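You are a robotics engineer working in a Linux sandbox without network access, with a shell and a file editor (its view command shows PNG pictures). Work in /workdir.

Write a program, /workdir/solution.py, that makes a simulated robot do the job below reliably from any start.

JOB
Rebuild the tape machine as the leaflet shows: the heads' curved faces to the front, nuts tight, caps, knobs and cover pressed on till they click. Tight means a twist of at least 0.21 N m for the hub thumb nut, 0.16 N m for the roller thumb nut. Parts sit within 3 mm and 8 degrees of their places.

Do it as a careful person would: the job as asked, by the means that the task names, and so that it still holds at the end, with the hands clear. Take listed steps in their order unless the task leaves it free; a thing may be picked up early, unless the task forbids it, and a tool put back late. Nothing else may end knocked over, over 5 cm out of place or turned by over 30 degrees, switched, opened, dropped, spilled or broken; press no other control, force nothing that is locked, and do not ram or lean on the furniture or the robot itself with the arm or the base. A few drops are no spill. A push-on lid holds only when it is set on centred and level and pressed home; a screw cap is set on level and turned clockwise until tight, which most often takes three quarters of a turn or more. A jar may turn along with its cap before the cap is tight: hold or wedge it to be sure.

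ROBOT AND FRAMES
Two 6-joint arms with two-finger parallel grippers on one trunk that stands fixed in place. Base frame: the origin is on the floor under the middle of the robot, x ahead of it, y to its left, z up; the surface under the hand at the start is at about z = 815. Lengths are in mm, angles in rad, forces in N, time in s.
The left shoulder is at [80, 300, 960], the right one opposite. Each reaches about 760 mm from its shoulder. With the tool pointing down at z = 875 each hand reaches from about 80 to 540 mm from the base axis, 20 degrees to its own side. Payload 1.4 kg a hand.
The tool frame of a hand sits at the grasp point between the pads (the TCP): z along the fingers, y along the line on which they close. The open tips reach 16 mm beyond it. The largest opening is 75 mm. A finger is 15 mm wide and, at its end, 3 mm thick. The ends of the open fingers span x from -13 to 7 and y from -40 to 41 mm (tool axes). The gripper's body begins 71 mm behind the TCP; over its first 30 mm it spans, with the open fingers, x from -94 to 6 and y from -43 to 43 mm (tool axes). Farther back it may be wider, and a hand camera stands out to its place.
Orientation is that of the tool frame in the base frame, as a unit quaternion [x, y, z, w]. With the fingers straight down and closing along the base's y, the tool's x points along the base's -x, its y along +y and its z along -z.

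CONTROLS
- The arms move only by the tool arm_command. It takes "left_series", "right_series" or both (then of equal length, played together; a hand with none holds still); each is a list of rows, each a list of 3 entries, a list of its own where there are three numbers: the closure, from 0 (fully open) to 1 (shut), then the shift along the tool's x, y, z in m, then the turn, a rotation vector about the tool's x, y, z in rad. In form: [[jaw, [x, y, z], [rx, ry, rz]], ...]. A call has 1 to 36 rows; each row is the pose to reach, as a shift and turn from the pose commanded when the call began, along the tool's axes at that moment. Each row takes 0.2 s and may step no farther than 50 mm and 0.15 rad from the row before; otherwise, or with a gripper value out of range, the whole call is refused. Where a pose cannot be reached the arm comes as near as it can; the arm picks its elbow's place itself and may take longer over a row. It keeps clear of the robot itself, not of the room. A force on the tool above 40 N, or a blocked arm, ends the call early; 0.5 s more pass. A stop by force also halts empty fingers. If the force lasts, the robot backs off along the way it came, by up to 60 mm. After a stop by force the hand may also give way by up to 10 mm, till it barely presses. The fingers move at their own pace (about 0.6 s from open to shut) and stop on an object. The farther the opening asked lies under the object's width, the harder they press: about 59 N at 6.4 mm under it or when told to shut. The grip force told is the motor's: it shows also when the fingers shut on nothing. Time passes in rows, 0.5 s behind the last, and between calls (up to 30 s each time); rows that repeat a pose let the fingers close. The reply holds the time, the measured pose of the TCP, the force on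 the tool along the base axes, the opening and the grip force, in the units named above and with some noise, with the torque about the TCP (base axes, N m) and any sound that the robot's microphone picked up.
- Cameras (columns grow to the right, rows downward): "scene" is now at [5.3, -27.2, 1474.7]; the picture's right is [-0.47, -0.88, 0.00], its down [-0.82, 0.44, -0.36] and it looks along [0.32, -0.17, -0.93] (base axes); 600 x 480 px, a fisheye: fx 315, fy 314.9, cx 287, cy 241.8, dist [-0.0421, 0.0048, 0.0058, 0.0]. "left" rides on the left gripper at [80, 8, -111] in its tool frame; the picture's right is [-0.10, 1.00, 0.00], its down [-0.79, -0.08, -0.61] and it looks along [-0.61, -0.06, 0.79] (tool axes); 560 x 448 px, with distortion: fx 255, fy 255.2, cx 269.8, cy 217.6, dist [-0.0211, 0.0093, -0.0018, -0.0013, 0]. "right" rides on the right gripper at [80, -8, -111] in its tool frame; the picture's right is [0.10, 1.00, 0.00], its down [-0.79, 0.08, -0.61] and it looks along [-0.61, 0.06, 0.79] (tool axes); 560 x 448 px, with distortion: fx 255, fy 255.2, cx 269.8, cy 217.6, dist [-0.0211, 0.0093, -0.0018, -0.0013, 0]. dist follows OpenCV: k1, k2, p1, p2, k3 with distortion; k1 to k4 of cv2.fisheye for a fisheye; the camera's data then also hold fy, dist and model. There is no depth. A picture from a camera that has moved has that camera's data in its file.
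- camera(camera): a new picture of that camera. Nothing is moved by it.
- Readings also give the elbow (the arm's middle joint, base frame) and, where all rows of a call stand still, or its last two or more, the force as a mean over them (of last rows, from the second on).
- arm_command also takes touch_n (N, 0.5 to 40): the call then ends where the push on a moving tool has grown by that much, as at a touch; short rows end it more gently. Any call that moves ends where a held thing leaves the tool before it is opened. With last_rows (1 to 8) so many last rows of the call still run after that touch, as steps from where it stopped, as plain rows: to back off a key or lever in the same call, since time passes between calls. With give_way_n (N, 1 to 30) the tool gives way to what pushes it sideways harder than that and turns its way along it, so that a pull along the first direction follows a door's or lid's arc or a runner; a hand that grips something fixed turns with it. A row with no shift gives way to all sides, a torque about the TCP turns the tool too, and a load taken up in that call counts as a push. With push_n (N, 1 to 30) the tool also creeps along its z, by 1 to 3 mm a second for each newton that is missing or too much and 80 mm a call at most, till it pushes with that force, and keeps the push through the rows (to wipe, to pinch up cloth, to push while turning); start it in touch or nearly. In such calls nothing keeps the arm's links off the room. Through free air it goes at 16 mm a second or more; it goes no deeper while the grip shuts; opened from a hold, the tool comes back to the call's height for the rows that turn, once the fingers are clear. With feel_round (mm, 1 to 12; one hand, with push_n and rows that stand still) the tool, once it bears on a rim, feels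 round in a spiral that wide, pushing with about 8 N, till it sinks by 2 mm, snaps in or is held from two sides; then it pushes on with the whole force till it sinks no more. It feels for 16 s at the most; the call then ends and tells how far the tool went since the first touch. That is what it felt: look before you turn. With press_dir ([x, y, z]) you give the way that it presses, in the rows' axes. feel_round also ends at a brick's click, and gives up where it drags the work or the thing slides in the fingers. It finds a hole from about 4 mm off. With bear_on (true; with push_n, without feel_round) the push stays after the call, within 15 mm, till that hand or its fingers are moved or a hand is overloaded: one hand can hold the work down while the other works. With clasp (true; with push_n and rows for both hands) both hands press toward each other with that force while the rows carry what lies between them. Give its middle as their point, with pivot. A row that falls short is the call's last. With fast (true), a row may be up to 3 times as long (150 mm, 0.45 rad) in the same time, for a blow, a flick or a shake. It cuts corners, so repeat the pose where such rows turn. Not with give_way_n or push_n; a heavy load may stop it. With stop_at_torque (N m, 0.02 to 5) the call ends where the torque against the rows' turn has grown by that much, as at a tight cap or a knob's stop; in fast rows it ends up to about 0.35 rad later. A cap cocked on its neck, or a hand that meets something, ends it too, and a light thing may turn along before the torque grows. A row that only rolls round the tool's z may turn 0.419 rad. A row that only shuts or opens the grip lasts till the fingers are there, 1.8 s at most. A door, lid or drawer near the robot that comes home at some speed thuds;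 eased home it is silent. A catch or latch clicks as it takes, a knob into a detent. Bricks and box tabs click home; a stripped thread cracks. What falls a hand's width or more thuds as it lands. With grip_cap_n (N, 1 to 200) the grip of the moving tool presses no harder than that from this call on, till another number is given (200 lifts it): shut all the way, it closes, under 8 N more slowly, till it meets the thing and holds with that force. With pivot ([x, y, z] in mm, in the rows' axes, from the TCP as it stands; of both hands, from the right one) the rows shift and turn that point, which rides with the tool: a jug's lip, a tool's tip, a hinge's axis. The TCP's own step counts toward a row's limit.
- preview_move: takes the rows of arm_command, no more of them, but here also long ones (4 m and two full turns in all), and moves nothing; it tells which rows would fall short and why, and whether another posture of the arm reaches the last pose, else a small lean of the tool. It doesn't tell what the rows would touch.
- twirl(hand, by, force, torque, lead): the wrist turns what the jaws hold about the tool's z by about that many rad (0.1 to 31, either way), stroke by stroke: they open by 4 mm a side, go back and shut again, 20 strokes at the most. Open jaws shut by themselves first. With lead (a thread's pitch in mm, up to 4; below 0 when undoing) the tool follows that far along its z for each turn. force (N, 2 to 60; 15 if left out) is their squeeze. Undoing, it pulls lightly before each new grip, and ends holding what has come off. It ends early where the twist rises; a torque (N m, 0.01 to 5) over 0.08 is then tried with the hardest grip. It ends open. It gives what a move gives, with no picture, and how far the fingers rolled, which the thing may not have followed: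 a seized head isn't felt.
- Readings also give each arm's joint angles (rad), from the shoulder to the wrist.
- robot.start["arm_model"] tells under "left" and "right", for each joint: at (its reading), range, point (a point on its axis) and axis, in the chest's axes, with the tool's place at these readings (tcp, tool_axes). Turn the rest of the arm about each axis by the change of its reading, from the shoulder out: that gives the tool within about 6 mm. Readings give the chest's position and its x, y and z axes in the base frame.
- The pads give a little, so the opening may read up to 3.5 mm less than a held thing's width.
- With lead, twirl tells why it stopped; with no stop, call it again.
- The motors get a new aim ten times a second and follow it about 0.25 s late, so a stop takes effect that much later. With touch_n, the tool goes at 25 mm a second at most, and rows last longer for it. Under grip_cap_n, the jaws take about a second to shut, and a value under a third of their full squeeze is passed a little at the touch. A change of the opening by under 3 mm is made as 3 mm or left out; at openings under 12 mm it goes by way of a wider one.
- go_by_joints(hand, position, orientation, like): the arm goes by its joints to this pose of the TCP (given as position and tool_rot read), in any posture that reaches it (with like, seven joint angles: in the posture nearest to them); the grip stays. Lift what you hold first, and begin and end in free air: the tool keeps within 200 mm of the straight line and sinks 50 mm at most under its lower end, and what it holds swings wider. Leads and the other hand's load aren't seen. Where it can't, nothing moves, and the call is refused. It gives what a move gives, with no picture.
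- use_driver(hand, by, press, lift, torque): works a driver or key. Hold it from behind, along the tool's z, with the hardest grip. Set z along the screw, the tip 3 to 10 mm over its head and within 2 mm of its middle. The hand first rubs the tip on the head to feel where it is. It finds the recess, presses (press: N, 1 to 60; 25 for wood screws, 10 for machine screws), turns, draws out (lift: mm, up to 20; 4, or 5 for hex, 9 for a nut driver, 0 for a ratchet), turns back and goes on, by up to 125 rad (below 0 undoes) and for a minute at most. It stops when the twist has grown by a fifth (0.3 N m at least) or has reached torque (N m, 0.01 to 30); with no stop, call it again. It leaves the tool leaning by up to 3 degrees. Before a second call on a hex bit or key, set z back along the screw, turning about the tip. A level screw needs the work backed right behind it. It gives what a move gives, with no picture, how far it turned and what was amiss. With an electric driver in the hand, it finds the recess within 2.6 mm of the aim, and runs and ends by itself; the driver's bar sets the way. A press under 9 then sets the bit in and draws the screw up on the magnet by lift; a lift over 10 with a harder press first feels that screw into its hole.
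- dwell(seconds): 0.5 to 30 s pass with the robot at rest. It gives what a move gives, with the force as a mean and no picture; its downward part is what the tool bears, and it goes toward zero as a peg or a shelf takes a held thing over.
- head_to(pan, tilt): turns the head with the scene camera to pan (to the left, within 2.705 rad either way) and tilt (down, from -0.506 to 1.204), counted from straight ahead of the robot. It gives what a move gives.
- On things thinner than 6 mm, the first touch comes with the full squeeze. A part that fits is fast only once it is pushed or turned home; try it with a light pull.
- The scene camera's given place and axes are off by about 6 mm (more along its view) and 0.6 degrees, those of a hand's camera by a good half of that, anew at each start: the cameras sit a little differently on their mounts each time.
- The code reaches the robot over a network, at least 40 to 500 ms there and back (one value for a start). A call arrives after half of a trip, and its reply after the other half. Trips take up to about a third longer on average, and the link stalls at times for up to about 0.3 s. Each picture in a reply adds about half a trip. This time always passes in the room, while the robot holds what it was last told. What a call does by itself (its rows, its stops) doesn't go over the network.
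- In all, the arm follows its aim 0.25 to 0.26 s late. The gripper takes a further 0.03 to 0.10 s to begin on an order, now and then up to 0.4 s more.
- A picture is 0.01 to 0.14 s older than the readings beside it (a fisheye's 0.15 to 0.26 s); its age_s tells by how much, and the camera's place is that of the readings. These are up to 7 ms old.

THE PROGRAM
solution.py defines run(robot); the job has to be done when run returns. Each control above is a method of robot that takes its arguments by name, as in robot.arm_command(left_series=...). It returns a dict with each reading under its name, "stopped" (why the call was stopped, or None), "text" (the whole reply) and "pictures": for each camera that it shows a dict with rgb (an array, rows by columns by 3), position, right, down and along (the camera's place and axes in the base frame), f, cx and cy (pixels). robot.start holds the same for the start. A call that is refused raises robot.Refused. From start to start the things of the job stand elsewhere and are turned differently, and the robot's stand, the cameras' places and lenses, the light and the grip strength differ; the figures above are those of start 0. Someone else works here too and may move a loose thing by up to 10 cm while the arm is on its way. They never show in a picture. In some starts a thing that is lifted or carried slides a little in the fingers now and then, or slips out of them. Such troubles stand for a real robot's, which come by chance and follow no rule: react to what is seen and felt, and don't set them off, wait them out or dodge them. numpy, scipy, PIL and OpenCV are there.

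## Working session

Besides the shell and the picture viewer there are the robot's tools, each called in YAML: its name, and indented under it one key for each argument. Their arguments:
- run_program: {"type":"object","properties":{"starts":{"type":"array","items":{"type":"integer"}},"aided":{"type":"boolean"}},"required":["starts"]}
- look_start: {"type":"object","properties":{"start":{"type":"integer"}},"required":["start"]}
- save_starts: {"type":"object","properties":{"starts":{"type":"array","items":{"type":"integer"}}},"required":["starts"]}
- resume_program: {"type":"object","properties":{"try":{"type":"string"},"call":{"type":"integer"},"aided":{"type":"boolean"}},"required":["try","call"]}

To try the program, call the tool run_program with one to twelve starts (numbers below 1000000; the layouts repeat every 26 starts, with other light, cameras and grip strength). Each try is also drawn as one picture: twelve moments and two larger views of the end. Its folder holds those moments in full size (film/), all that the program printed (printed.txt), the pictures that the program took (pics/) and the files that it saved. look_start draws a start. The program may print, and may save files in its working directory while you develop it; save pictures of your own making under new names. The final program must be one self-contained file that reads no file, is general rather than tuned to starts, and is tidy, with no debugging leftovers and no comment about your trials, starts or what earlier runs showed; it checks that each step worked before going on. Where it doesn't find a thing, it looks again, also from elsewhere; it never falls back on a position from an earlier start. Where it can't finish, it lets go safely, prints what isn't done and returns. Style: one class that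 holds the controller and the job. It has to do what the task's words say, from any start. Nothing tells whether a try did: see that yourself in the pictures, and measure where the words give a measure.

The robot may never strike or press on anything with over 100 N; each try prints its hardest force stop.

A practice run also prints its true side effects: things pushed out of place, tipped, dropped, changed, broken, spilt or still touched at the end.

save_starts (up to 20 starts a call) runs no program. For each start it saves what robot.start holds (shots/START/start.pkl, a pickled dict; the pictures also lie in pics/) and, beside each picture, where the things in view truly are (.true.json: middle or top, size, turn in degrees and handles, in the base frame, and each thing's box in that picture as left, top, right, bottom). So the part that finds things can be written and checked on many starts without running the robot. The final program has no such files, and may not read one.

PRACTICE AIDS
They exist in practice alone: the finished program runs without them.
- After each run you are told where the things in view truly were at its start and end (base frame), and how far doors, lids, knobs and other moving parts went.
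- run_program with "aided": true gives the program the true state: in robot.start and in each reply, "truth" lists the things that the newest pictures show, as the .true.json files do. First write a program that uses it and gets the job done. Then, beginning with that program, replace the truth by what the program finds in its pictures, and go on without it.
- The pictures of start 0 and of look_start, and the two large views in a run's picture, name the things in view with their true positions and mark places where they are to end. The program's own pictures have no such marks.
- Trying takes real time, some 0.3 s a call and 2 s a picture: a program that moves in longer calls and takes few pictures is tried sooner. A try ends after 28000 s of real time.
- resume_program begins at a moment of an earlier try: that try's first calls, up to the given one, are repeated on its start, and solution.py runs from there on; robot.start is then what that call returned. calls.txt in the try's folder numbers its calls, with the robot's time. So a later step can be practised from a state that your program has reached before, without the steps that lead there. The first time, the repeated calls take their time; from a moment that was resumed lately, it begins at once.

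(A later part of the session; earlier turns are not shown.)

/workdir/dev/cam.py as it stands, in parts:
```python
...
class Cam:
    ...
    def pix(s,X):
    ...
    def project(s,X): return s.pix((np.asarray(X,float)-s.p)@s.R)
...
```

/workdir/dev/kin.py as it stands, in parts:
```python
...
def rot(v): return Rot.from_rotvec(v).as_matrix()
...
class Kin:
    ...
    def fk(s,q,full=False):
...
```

View /tmp/m.png

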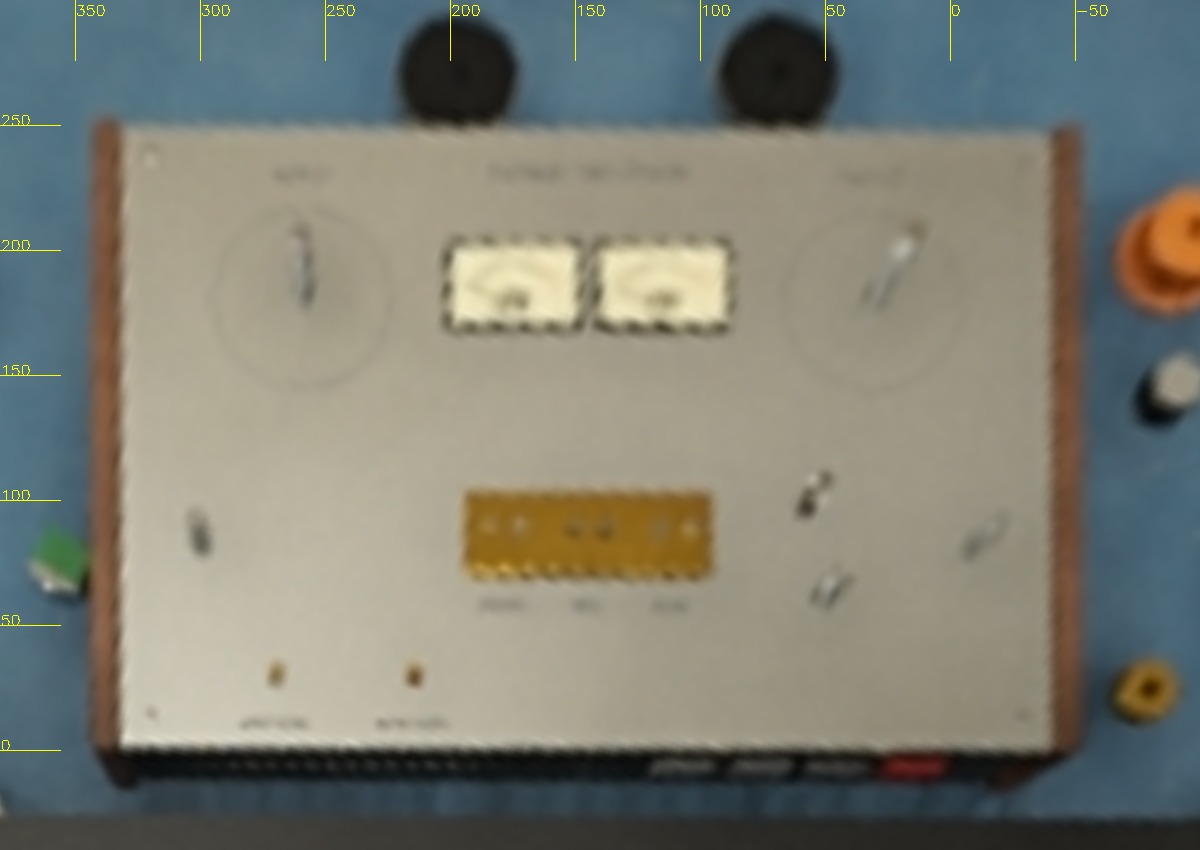

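```bash
cd /workdir; python3 - <<'E'
import cv2,numpy as np
def crop(f,x,y,w=110,h=90,s=5):
    im=cv2.imread(f)[::-1,::-1]; return cv2.resize(im[y:y+h,x:x+w],None,fx=s,fy=s,interpolation=cv2.INTER_CUBIC)
a='runs/008_start2/pics/';b='runs/008_start28/pics/'
cv2.imwrite('/tmp/m.png',np.vstack([np.hstack([crop(a+'148_right.png',270,280),crop(a+'148_right.png',0,345),crop(a+'148_right.png',440,340)]),np.hstack([crop(b+'247_left.png',450,165),crop(b+'260_left.png',280,310),crop(a+'148_right.png',160,250)])]))
E
```

```text
(no output)
```

View /tmp/m.png

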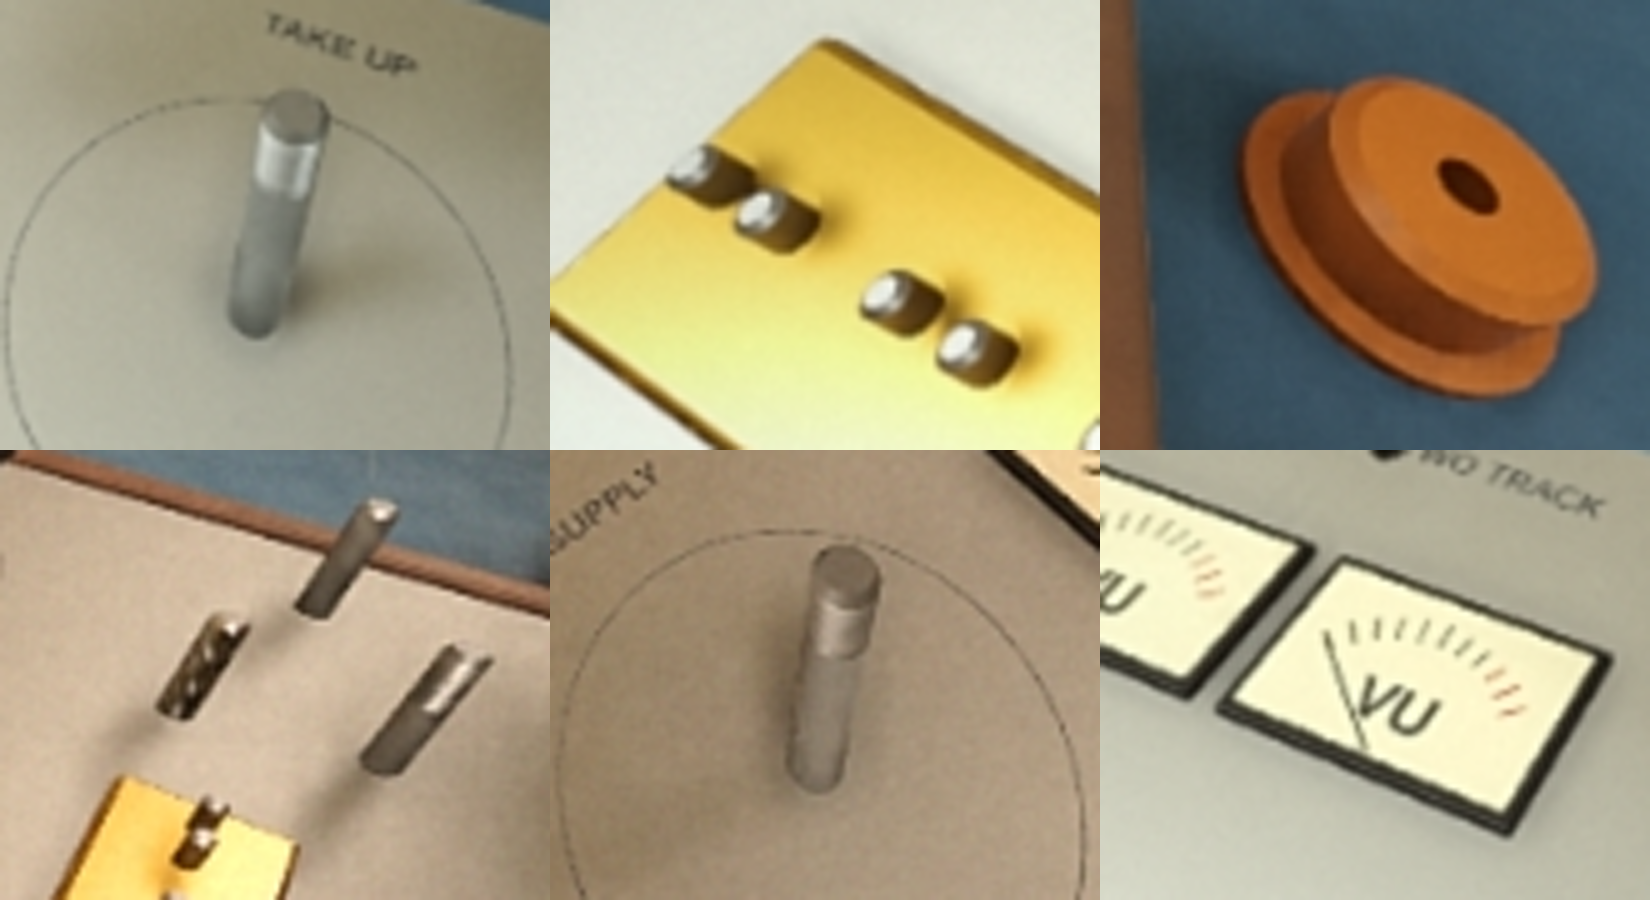

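```bash
cd /workdir/dev; cat > track.py <<'E'
from cam import *
from scipy.ndimage import gaussian_filter1d
P0=dict(front=-125,back=125,cin=186,cout=198,ch=1.,vx=60,vy=30,vhx=19,vhy=28,vh=2.,fx=60,fhx=17,fhy=26,fh=2.2,px=-40,phx=17,phy=50,ph=3.,sx=55,sy=115,sr=35.,H=75.)
BLUE=(0,0,1.);RED=(1.,0,0);GREY=(.3,.5,.2);WARM=(-1.,0,1.)
def edges(P,c):
    """points, outward normals (response is rising along the normal), colour weights, ridge flags, group"""
    out=[]
    def line(a,b,n,w,k):
        t=((np.arange(k)+.5)/k)[:,None]
        X=np.array(a,float)*(1-t)+np.array(b,float)*t
        out.append(np.c_[X,np.tile(np.r_[n,w,0,len(out)],(k,1))])
    def box(x,y,hx,hy,z0,z1,w,kx,ky,m=2.5):
        for s in (1,-1):
            z=z0 if s*(c[0]-x)>hx else z1
            line((x+s*hx,y-hy+m,z),(x+s*hx,y+hy-m,z),(s,0,0),w,ky)
            z=z0 if s*(c[1]-y)>hy else z1
            line((x-hx+m,y+s*hy,z),(x+hx-m,y+s*hy,z),(0,s,0),w,kx)
    for s in (1,-1):
        box(P['vx'],s*P['vy'],P['vhx'],P['vhy'],0,P['vh'],GREY,7,10)
        box(P['fx'],s*P['vy'],P['fhx'],P['fhy'],P['fh'],P['fh'],-np.array(GREY),7,10)
        z=0 if s*c[1]<P['cin'] else P['ch']
        line((-120,s*P['cin'],z),(120,s*P['cin'],z),(0,-s,0),BLUE,40)
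        z=P['ch'] if s*c[1]<P['cout'] else -P['H']
        line((-120,s*P['cout'],z),(120,s*P['cout'],z),(0,s,0),WARM,20)
        a=np.arange(40)*np.pi/20; n=np.c_[np.cos(a),np.sin(a),0*a]
        out.append(np.c_[n*P['sr']+(P['sx'],s*P['sy'],0),n,np.tile(np.r_[GREY,1,len(out)],(40,1))])
    box(P['px'],0,P['phx'],P['phy'],0,P['ph'],BLUE,8,22)
    line((P['back'],-182,0),(P['back'],182,0),(-1,0,0),RED,60)
    line((P['front'],-182,0),(P['front'],182,0),(1,0,0),RED,60)
    E=np.vstack(out)
    return E[:,:3],E[:,3:6],E[:,6:9],E[:,9]>0,E[:,10].astype(int)
def img_normals(cam,X,N):
    uv=cam.project(X); T=np.cross(N,(0,0,1.))
    t=cam.project(X+T*.5)-uv; t/=np.linalg.norm(t,axis=1,keepdims=True)+1e-9
    n=np.c_[-t[:,1],t[:,0]]; n*=np.sign(((cam.project(X+N*.5)-uv)*n).sum(1))[:,None]
    return uv,n
def responses(img,uv,n,W,ridge,reach):
    s=np.arange(-reach-3,reach+3.01,.5); t=np.c_[-n[:,1],n[:,0]]; p=0
    for k in (-1,0,1):
        g=(uv[:,None]+k*t[:,None]+s[None,:,None]*n[:,None]).astype(np.float32)
        p=p+cv2.remap(img,g[...,0],g[...,1],cv2.INTER_LINEAR,borderMode=cv2.BORDER_REPLICATE)/3
    level=gaussian_filter1d(p.mean(2),5,axis=1)+15
    p=(p*W[:,None]).sum(2)
    r=np.where(ridge[:,None],gaussian_filter1d(p,1.6,axis=1,order=2)*60,gaussian_filter1d(p,1.4,axis=1,order=1)*6)/level
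    return s[6:-6],r[:,6:-6]
def peaks(s,r,sig):
    pk=np.zeros_like(r,bool); pk[:,1:-1]=(r[:,1:-1]>=r[:,:-2])&(r[:,1:-1]>r[:,2:])
    i=np.argmax(np.where(pk,np.minimum(r,0.5)*np.exp(-.5*(s/sig)**2),-1),1); i=np.clip(i,1,len(s)-2); k=np.arange(len(r))
    a,b,c=r[k,i-1],r[k,i],r[k,i+1]
    return s[i]+.25*np.clip((a-c)/np.minimum(a-2*b+c,-1e-6),-1,1),b*pk[k,i]
def visible(cam,X,mask):
    uv=cam.project(X); h,w=mask.shape; u=np.round(uv).astype(int)
    ok=(((X-cam.p)@cam.R[:,2])>20)&(u[:,0]>3)&(u[:,0]<w-4)&(u[:,1]>3)&(u[:,1]<h-4)
    ok[ok]=~mask[u[ok,1],u[ok,0]]; return ok
def jac(cam,X,n):
    Xc=(X-cam.p)@cam.R; u=cam.pix(Xc)
    g=np.stack([((cam.pix(Xc+.05*e)-u)*n).sum(1)/.05 for e in np.eye(3)],1)@cam.R.T
    return np.c_[-g,np.cross(g,X-cam.p)]
def coarse(cam,P,mask,pivot):
    X,N,W,ridge,G=edges(P,cam.p); ok=~ridge&visible(cam,X,mask*False); X,N,W=X[ok],N[ok],W[ok]
    uv,n=img_normals(cam,X,N); img=cam.rgb.astype(np.float32); h,w=mask.shape
    rng=np.random.default_rng(0)
    mean=np.zeros((1,6)); sd=np.array([7,7,7,.06,.06,.06])
    for sig,k,m,keep in ((4,1,4000,30),(3,.4,2500,15),(2,.2,1500,5),(1.3,.1,800,1)):
        b=cv2.GaussianBlur(img,(0,0),sig); lv=b.mean(2,keepdims=True)+15
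        gx=cv2.Sobel(b,-1,1,0)/8/lv*sig*2.5; gy=cv2.Sobel(b,-1,0,1)/8/lv*sig*2.5
        gx[mask]=0;gy[mask]=0
        for g in (gx,gy): g[0]=g[-1]=0; g[:,0]=g[:,-1]=0
        D=mean[rng.integers(len(mean),size=m)]+rng.normal(size=(m,6))*sd*k
        dR=Rot.from_rotvec(D[:,3:]).as_matrix(); p=pivot+dR@(cam.p-pivot)+D[:,:3]; R=dR@cam.R
        u=np.round(cam.pix((X[None]-p[:,None])@R)).astype(int); a=np.clip(u[...,1],0,h-1);c=np.clip(u[...,0],0,w-1)
        ex=(gx[a,c]*W).sum(2); ey=(gy[a,c]*W).sum(2)
        sc=np.clip(ex*n[:,0]+ey*n[:,1]-1.5*np.abs(ex*n[:,1]-ey*n[:,0]),0,.6).sum(1)
        o=np.argsort(-sc)[:keep]; mean=D[o]
    cam.p,cam.R=p[o[0]],R[o[0]]
def refine(cam,P,mask,stages=((8,4),(5,2),(3,1),(2,.6))):
    img=cam.rgb.astype(np.float32)
    for reach,c in stages:
        X,N,W,ridge,G=edges(P,cam.p); ok=visible(cam,X,mask); idx=np.nonzero(ok)[0]
        uv,n=img_normals(cam,X[ok],N[ok]); d,st=peaks(*responses(img,uv,n,W[ok],ridge[ok],reach),reach*.7)
        g=st>.1; m=(uv+d[:,None]*n)[g]; n=n[g]; idx=idx[g]; Y=X[idx]
        for it in range(4):
            e=((m-cam.project(Y))*n).sum(1); w=1/(1+(e/c)**2)**2; J=jac(cam,Y,n)
            A=J.T@(J*w[:,None])+np.diag([.01]*3+[100]*3)
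            dx=np.linalg.solve(A,J.T@(w*e)); cam.p=cam.p+dx[:3]; cam.R=rot(dx[3:])@cam.R
    return dict(idx=idx,m=m,n=n,inl=(np.abs(e)<1).sum(),nv=ok.sum(),rms=np.sqrt(np.mean(e[np.abs(e)<1]**2)),A=A,e=e)
E
cat > t4.py <<'E'
from track import *
import pickle,time
O=np.array([325,-121,815.])
data=[]
for s in (2,28):
    L=pickle.load(open(f'../runs/008_start{s}/log.pkl','rb'))
    for h in ('right','left','scene'):
        it=[(L[i-1][2],Cam(r['pictures'][h])) for i,(n,k,r) in enumerate(L) if n=='camera' and h in r['pictures']]
        if h!='scene':
            mx=np.percentile([c.rgb.max(2) for _,c in it],80,axis=0); sd=np.std([c.rgb.astype(float).mean(2) for _,c in it],axis=0)
            mask=cv2.dilate(cv2.morphologyEx(((mx<95)).astype(np.uint8),cv2.MORPH_CLOSE,np.ones((15,15))),np.ones((9,9)))>0
        else: mask=np.zeros(it[0][1].rgb.shape[:2],bool)
        o=[]
        for rd,c in it:
            c.p=c.p-O
            if h!='scene': coarse(c,P0,mask,np.array(rd[h+'_position'])-O)
            r=refine(c,P0,mask); o.append(f"{r['inl']}/{r['nv']}")
            data.append(dict(s=s,h=h,rd={k:v for k,v in rd.items() if k not in('truth','text')},cam=c,mask=mask,r=r))
        print(s,h,' '.join(o))
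pickle.dump(data,open('/tmp/data.pkl','wb'))
E
time python3 t4.py
```

```text
2 right 198/354 113/144 80/82 225/305 330/368 243/341 321/429 256/389 82/98 216/302 271/368 235/357 182/237 70/82 271/378 283/394 274/381 100/114 201/289 111/133 165/200 283/409 322/440 230/294 164/217 207/305 342/427 335/408 278/372 281/383
2 left 126/203 201/289 364/442 211/341 189/261 311/389 254/342 289/347 160/223 184/213 281/394 192/295 279/387 298/355 265/316 276/346 160/194 240/320 243/365 283/406 221/302 312/365 286/334 317/395 318/402 252/324 253/317 343/429 308/388 213/285
2 scene 446/516 437/516 443/516
28 right 185/343 109/133 73/73 215/293 318/352 225/324 316/419 245/379 85/93 204/300 261/358 224/348 155/223 72/80 255/363 254/368 257/376 96/108 193/265 95/113 145/172 275/398 315/426 220/280 159/203 200/297 331/412 325/398 266/356 275/375
28 left 118/182 191/279 364/443 198/336 183/261 307/386 273/342 295/351 164/222 186/216 277/385 188/292 268/383 292/357 260/317 277/346 158/186 260/320 252/370 286/406 184/309 314/371 289/333 310/391 317/400 257/330 257/323 341/427 301/383 210/282
28 scene 448/516 453/516 450/516
real	1m10.447s
user	1m3.222s
sys	0m6.185s
```

```bash
cd /workdir/dev; export OMP_NUM_THREADS=1; cat > t5.py <<'E'
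from track import *
import pickle
data=pickle.load(open('/tmp/data.pkl','rb'))
P=dict(P0); names=[k for k in P if k not in('sx','sy')]
for rnd in range(7):
    S=np.eye(len(names))*.01; b=np.zeros(len(names)); tot=[0,0];rms=[]
    for d in data:
        c=d['cam']; r=d['r']=refine(c,P,d['mask'],((5,1.5),) if rnd<3 else ((3,.6),))
        if d['h']=='scene' or r['inl']<130: continue
        X=edges(P,c.p)[0][r['idx']]; u=c.project(X); e=((r['m']-u)*r['n']).sum(1); w=1/(1+(e/(1.5 if rnd<3 else .6))**2)**2
        Jc=jac(c,X,r['n']); Jp=np.stack([np.clip(((c.project(edges({**P,k:P[k]+.01},c.p)[0][r['idx']])-u)*r['n']).sum(1)/.01,-5,5) for k in names],1)
        A=Jc.T@(Jc*w[:,None]); B=Jp.T@(Jc*w[:,None]); 
        S+=Jp.T@(Jp*w[:,None])-B@np.linalg.solve(A,B.T); b+=Jp.T@(w*e)-B@np.linalg.solve(A,Jc.T@(w*e))
        tot[0]+=r['inl'];tot[1]+=r['nv'];rms.append(r['rms'])
    dx=np.linalg.solve(S,b)
    for k,v in zip(names,dx): P[k]+=v
    print(tot,np.mean(rms))
print({k:round(float(v),2) for k,v in P.items()})
for d in data: d['r']=refine(d['cam'],P,d['mask'],((3,.6),(2,.6)))
pickle.dump((P,data),open('/tmp/data2.pkl','wb'))
np.set_printoptions(precision=2,suppress=True,linewidth=200)
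O=np.array([325,-121,815.])
for i,d in enumerate(data):
    c=d['cam']; dR=c.R@c.R0.T
    if d['h']=='scene': print(d['s'],'scene: deck origin',c.p0-dR.T@c.p,np.degrees(Rot.from_matrix(dR).as_rotvec())); continue
    if i%5: continue
    t=np.array(d['rd'][d['h']+'_position'])
    print(d['s'],d['h'],d['r']['inl'],c.p+O+dR@(t-c.p0)-t,np.degrees(Rot.from_matrix(dR).as_rotvec()),np.array(d['rd'][d['h']+'_joint angles']))
E
time python3 t5.py
```

```text
[np.int64(27700), np.int64(35901)] 0.42493997579016635
[np.int64(35766), np.int64(36619)] 0.1976958680059881
[np.int64(35846), np.int64(36646)] 0.18233230505369613
[np.int64(35864), np.int64(36648)] 0.18130119204050438
[np.int64(35851), np.int64(36653)] 0.18085899501290278
[np.int64(35854), np.int64(36653)] 0.1813409912060154
[np.int64(35848), np.int64(36652)] 0.18119331104662018
{'front': -124.71, 'back': 124.32, 'cin': 187.52, 'cout': 199.64, 'ch': 1.44, 'vx': 59.9, 'vy': 29.94, 'vhx': 17.24, 'vhy': 27.27, 'vh': 3.69, 'fx': 59.96, 'fhx': 15.15, 'fhy': 25.2, 'fh': 2.71, 'px': -40.11, 'phx': 16.93, 'phy': 49.94, 'ph': 3.56, 'sx': 55.0, 'sy': 115.0, 'sr': 35.83, 'H': 68.09}
2 right 349 [-0.2   0.45 -6.45] [-0.96  3.26  1.13] [0.28 0.22 0.   1.85 0.82 1.57 0.  ]
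2 right 339 [ 3.39 -1.35 -4.53] [-1.03  3.11  0.89] [ 0.42  0.5   0.    1.44  1.18  1.56 -0.48]
2 right 368 [ 5.38 -2.98 -4.73] [-1.9   2.65  1.03] [ 0.73  0.47  0.    1.22  1.49  1.58 -0.47]
2 right 392 [ 1.92  2.13 -0.88] [-0.35  2.87  0.83] [0.27 0.44 0.   1.37 1.5  1.57 0.  ]
2 right 199 [ 6.02 -4.53 -1.6 ] [-1.89  2.67  0.7 ] [ 0.74  0.11  0.    2.03  1.18  1.61 -0.26]
2 right 303 [ 0.64  0.59 -5.6 ] [-0.66  3.43  0.9 ] [ 0.22  0.5   0.    1.44  1.04  1.54 -0.19]
2 left 189 [2.08 8.25 0.73] [ 0.89  0.26 -2.58] [0.71 0.57 0.   1.34 1.02 1.57 0.01]
2 left 379 [ 1.58  7.26 -1.06] [ 1.27  0.01 -2.74] [ 0.87  0.64  0.    0.96  1.25  1.55 -0.05]
2 left 368 [ 2.4   8.87 -0.37] [ 0.79  0.19 -2.42] [ 0.73  0.47  0.    1.41  0.99  1.45 -0.39]
2 left 333 [ 3.06  9.23 -2.78] [ 1.38 -0.08 -2.53] [ 1.07  0.57  0.    1.26  1.11  1.57 -0.01]
2 left 293 [2.26 7.63 0.01] [ 0.93  0.24 -2.62] [ 0.67  0.76  0.    0.81  1.29  1.57 -0.01]
2 left 317 [ 3.37 10.5  -0.89] [ 0.79  0.11 -2.34] [ 0.78  0.76  0.    1.02  1.1   1.44 -0.46]
2 scene: deck origin [ 326.06 -125.5   810.65] [-0.7   0.6  -0.01]
2 scene: deck origin [ 323.26 -124.78  809.74] [-0.57  0.1  -0.02]
2 scene: deck origin [ 320.79 -125.07  810.87] [-0.5   0.1  -0.04]
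28 right 73 [ 1.01  6.52 -2.91] [-0.84  3.69  0.71] [-0.03  0.39  0.    1.35  1.31  1.73  1.08]
28 right 380 [ 6.14  3.22 -1.12] [-0.49  3.05  0.75] [0.31 0.46 0.   1.36 1.4  1.56 0.16]
28 right 226 [ 5.    1.16 -5.3 ] [-1.82  3.15  1.18] [0.6  0.66 0.   0.92 1.39 1.58 0.  ]
28 right 109 [ 0.26  4.43 -1.97] [-0.01  3.48  1.01] [0.01 0.18 0.   1.67 1.21 1.76 1.12]
28 right 426 [ 3.4   6.57 -2.24] [-0.9   3.14  1.09] [ 0.43  0.08  0.    1.75  1.3   1.57 -0.39]
28 right 395 [ 5.17 -0.05 -6.64] [-2.43  2.64  1.17] [ 0.7  -0.16  0.    2.1   0.82  1.58  0.  ]
28 left 424 [ 3.22  6.27 -2.09] [ 1.45  0.05 -2.6 ] [ 0.92  0.2   0.    1.61  1.07  1.56 -0.04]
28 left 345 [ 5.86  7.25 -3.85] [ 1.44  0.31 -2.6 ] [1.13 0.57 0.   1.13 1.35 1.58 0.16]
28 left 362 [ 3.82  6.75 -1.96] [ 1.06  0.6  -2.69] [0.89 0.47 0.   1.4  1.19 1.57 0.  ]
28 left 303 [ 4.74  8.37 -4.8 ] [ 1.82 -0.14 -2.86] [1.15 0.5  0.   1.4  1.   1.61 0.17]
28 left 334 [ 4.32  7.62 -3.9 ] [ 1.52 -0.2  -2.67] [ 1.06  0.56  0.    1.23  1.07  1.46 -0.36]
28 left 409 [ 3.87  7.18 -3.34] [ 1.63 -0.15 -2.68] [ 1.02  0.26  0.    1.55  1.04  1.57 -0.  ]
28 scene: deck origin [ 325.71 -132.51  815.99] [0.07 0.97 0.62]
28 scene: deck origin [ 325.18 -130.71  817.25] [-0.42  1.04  0.52]
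28 scene: deck origin [ 324.3  -129.6   817.47] [-0.48  0.86  0.54]
real	0m22.529s
user	0m20.871s
sys	0m0.636s
```

```bash
cd /workdir/dev; export OMP_NUM_THREADS=1
cp /tmp/data2.pkl /workdir/dev/data2.pkl
cat > t6.py <<'E'
from track import *
import pickle
P,data=pickle.load(open('data2.pkl','rb'))
np.set_printoptions(precision=2,suppress=True,linewidth=200)
O=np.array([325,-125,810.])
for s in (2,28):
  st=pickle.load(open(f'../shots/2/start.pkl','rb'))
  for h in ('right','left'):
    K=Kin(st['arm_model'][h],st['chest position'],st['chest axes'])
    D=[d for d in data if d['s']==s and d['h']==h and d['r']['inl']>200]
    Y=[];F=[]
    for d in D:
        c=d['cam']; dR=c.R@c.R0.T; t=np.array(d['rd'][h+'_position']); q=np.array(d['rd'][h+'_joint angles'])
        Y.append(np.r_[c.p+O+dR@(t-c.p0)-t,Rot.from_matrix(dR).as_rotvec()*200])
        p,R,Pj,A=K.fk(q,True)
        tw=lambda a,o: np.r_[np.cross(a,t-o),200*a]
        tr=lambda a: np.r_[a,0,0,0]
        f={}
        f['baseT']=[tr(e)*5 for e in np.eye(3)]
        f['baseR']=[tw(e,Pj[0])*.02 for e in np.eye(3)]
        f['tool']=[tr(e)*5 for e in R.T]+[tw(e,t)*.04 for e in R.T]
        f['joint']=[tw(a,o)*.02 for a,o in zip(A,Pj)]
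        f['gain']=[tw(a,o)*.01*(qq-q0) for a,o,qq,q0 in zip(A,Pj,q[K.USED],(0.5,.5,1.3,1.2,1.57,0))]
        ms=[(Pj[1]+Pj[2])/2,(Pj[2]+Pj[3])/2,Pj[4],(Pj[5]+p)/2]; mm=[1.5,1,.8,.8]
        tq=[sum(m*np.cross(x-Pj[j],(0,0,-9.81e-3))@A[j] for m,x in list(zip(mm,ms))[min(max(j-1,0),3):]) for j in range(6)]
        f['sag']=[tw(A[j],Pj[j])*.005*tq[j] for j in (1,2,3,4)]
        f['len']=[tr((Pj[j+1]-Pj[j])*.005) for j in (1,2,3)]
        F.append(f)
    Y=np.array(Y)
    for keys in (['baseT','tool'],['baseT','tool','baseR'],['tool','joint'],['baseT','tool','joint'],['baseT','tool','joint','sag'],['baseT','tool','joint','sag','baseR'],['baseT','tool','joint','gain'],list(F[0])):
        B=np.array([np.array(sum((f[k] for k in keys),[])).T for f in F]); res=[]
        for i in range(len(Y)):
            m=np.arange(len(Y))!=i; Bm=B[m].reshape(-1,B.shape[2])/.4
            th=np.linalg.solve(Bm.T@Bm+np.eye(B.shape[2]),Bm.T@Y[m].ravel()/.4); res.append(Y[i]-B[i]@th)
        print(s,h,np.std(res,0),keys)
        if keys==['baseT','tool','joint','sag']: print('     ',th)
E
python3 t6.py
```

```text
2 right [1.73 3.77 1.75 4.49 1.86 0.38] ['baseT', 'tool']
2 right [1.81 3.93 2.04 3.56 1.54 0.41] ['baseT', 'tool', 'baseR']
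2 right [1.44 3.7  2.46 0.89 1.04 0.46] ['tool', 'joint']
2 right [0.45 0.83 0.84 0.47 0.76 0.48] ['baseT', 'tool', 'joint']
2 right [0.51 0.75 0.76 0.43 0.46 0.48] ['baseT', 'tool', 'joint', 'sag']
      [ 2.95  0.46 -1.99  0.08 -0.54  0.13  0.18 -0.13 -0.39 -0.09 -0.18 -0.31  2.95 -0.54 -0.18  0.15  0.23  1.73  0.14]
2 right [0.47 0.63 0.47 0.26 0.39 0.4 ] ['baseT', 'tool', 'joint', 'sag', 'baseR']
2 right [0.54 0.74 0.74 0.42 0.63 0.48] ['baseT', 'tool', 'joint', 'gain']
2 right [0.46 0.66 0.42 0.27 0.38 0.35] ['baseT', 'baseR', 'tool', 'joint', 'gain', 'sag', 'len']
2 left [0.83 0.8  1.2  0.88 1.42 0.56] ['baseT', 'tool']
2 left [0.82 0.56 0.57 0.92 0.82 0.43] ['baseT', 'tool', 'baseR']
2 left [1.22 0.97 1.26 0.67 0.36 0.59] ['tool', 'joint']
2 left [0.95 0.67 1.24 0.67 0.38 0.6 ] ['baseT', 'tool', 'joint']
2 left [0.95 0.66 1.24 0.66 0.41 0.6 ] ['baseT', 'tool', 'joint', 'sag']
      [ 0.74  0.52 -1.31 -0.35 -0.11 -1.44  0.01 -0.13  0.92 -0.01  1.24  0.93 -0.06  0.12 -0.44 -0.23 -0.37  0.88  0.03]
2 left [0.74 0.56 0.26 0.18 0.34 0.41] ['baseT', 'tool', 'joint', 'sag', 'baseR']
2 left [0.91 0.68 1.27 0.67 0.38 0.62] ['baseT', 'tool', 'joint', 'gain']
2 left [0.72 0.56 0.26 0.23 0.3  0.38] ['baseT', 'baseR', 'tool', 'joint', 'gain', 'sag', 'len']
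28 right [1.7  3.7  1.83 4.48 1.87 0.41] ['baseT', 'tool']
28 right [1.79 3.86 2.11 3.55 1.57 0.43] ['baseT', 'tool', 'baseR']
28 right [1.4  3.26 2.32 0.79 0.99 0.49] ['tool', 'joint']
28 right [0.55 0.78 0.95 0.45 0.74 0.5 ] ['baseT', 'tool', 'joint']
28 right [0.61 0.72 0.89 0.4  0.42 0.5 ] ['baseT', 'tool', 'joint', 'sag']
      [ 2.57  0.47 -1.97 -1.22 -0.08 -0.1   0.06 -0.1  -0.38 -0.08 -0.13 -0.67  2.94 -0.52 -0.19  0.14  0.47  1.55  0.21]
28 right [0.57 0.63 0.47 0.26 0.39 0.42] ['baseT', 'tool', 'joint', 'sag', 'baseR']
28 right [0.61 0.74 0.87 0.4  0.62 0.48] ['baseT', 'tool', 'joint', 'gain']
28 right [0.53 0.67 0.4  0.28 0.39 0.34] ['baseT', 'baseR', 'tool', 'joint', 'gain', 'sag', 'len']
28 left [0.85 0.78 1.21 0.89 1.42 0.57] ['baseT', 'tool']
28 left [0.83 0.54 0.54 0.93 0.85 0.44] ['baseT', 'tool', 'baseR']
28 left [1.19 1.   1.27 0.67 0.42 0.59] ['tool', 'joint']
28 left [0.98 0.62 1.25 0.66 0.4  0.6 ] ['baseT', 'tool', 'joint']
28 left [0.98 0.62 1.25 0.66 0.43 0.61] ['baseT', 'tool', 'joint', 'sag']
      [ 0.86  0.4  -1.13 -0.54  0.01 -0.84  0.06 -0.    1.06 -0.06  1.1   0.96 -0.    0.09 -0.32 -0.2  -0.39  1.12  0.04]
28 left [0.74 0.5  0.25 0.18 0.35 0.41] ['baseT', 'tool', 'joint', 'sag', 'baseR']
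28 left [0.94 0.65 1.29 0.68 0.4  0.63] ['baseT', 'tool', 'joint', 'gain']
28 left [0.7  0.51 0.24 0.23 0.31 0.38] ['baseT', 'baseR', 'tool', 'joint', 'gain', 'sag', 'len']
```

```bash
cd /workdir/dev; export OMP_NUM_THREADS=1
cat > t7.py <<'E'
from track import *
import pickle
from scipy.optimize import minimize
from scipy.ndimage import map_coordinates
P,data=pickle.load(open('data2.pkl','rb'))
np.set_printoptions(precision=2,suppress=True,linewidth=200)
D=[d for d in data if d['h']!='scene' and d['r']['inl']>200]
for d in D:
    b=cv2.GaussianBlur(np.log(d['cam'].rgb.astype(np.float32).mean(2)+20),(0,0),.6)
    d['g']=np.dstack([cv2.Sobel(b,-1,1,0),cv2.Sobel(b,-1,0,1)])*~d['mask'][...,None]
def samp(d,X,T):
    c=d['cam'];uv=c.project(X);t=c.project(X+T*.1)-uv;t/=np.linalg.norm(t,axis=1,keepdims=True)+1e-9
    g=np.stack([map_coordinates(d['g'][...,k],uv.T[::-1],order=1) for k in (0,1)],1)
    return np.sqrt(np.abs(g[:,0]*t[:,1]-g[:,1]*t[:,0])+.02)
posts={'spL':(55,115,0,40),'spR':(55,-115,0,40),'gL':(-45,155,0,22),'gR':(-45,-155,0,22),'kL':(-98,125,0,10),'kR':(-98,70,0,10),'cap':(-30,-86,0,22),'pin':(-66,-92,0,22)}
for y in (40,28,6,-6,-28,-40): posts[f'p{y}']=(-39,y,4,10)
Z=np.array([0,0,1.])
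for n,(x,y,z0,z1) in posts.items():
    V=[d for d in D if visible(d['cam'],np.array([[x,y,0],[x,y,z1+10.]]),d['mask']).all() and np.linalg.norm(d['cam'].p-[x,y,0])<290]
    zs=np.linspace(z0+1,z1,8)[:,None]*Z
    def f(v):
        s=0
        for d in V:
            c=np.r_[v[:2],0]; u=np.cross(d['cam'].p-c,Z);u/=np.linalg.norm(u)
            s+=samp(d,np.vstack([c+u*v[2]+zs,c-u*v[2]+zs]),Z).mean()
        return -s/len(V)
    st=min(([x+a,y+b,r] for a in (-3,-1.5,0,1.5,3) for b in (-3,-1.5,0,1.5,3) for r in (3,4)),key=f)
    v=minimize(f,st,method='Nelder-Mead',options=dict(initial_simplex=np.vstack([st,st+.6*np.eye(3)]),xatol=.02)).x
    a=np.arange(24)*np.pi/12; ring=np.c_[np.cos(a),np.sin(a),0*a]
    hs=np.arange(z1-2,z1+20,.5); sc=[np.mean([samp(d,np.r_[v[:2],h]+ring*(v[2]-.4),np.cross(ring,Z)).mean() for d in V]) for h in hs]
    print(n,len(V),v,hs[np.argmax(sc)])
E
time python3 t7.py
```

```text
spL 38 [ 55.01 114.99   3.97] 50.5
spR 17 [  55.   -114.91    3.88] 38.5
gL 39 [-44.9  154.82   3.92] 31.0
gR 14 [ -44.94 -155.05    4.01] 32.5
kL 39 [-97.78 124.78   3.04] 15.5
kR 50 [-97.9   69.87   3.08] 14.5
cap 21 [-27.97 -88.01   3.89] 27.0
pin 14 [-65.94 -93.97   3.96] 35.0
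p40 54 [-39.44  39.26   1.6 ] 8.5
p28 52 [-40.06  27.97   2.55] 11.5
p6 46 [-40.04   6.07   2.49] 11.5
p-6 43 [-40.06  -6.45   2.47] 11.0
p-28 32 [-40.02 -28.02   2.56] 8.0
p-40 26 [-40.03 -40.17   2.54] 8.0
real	0m11.963s
user	0m11.010s
sys	0m0.527s
```

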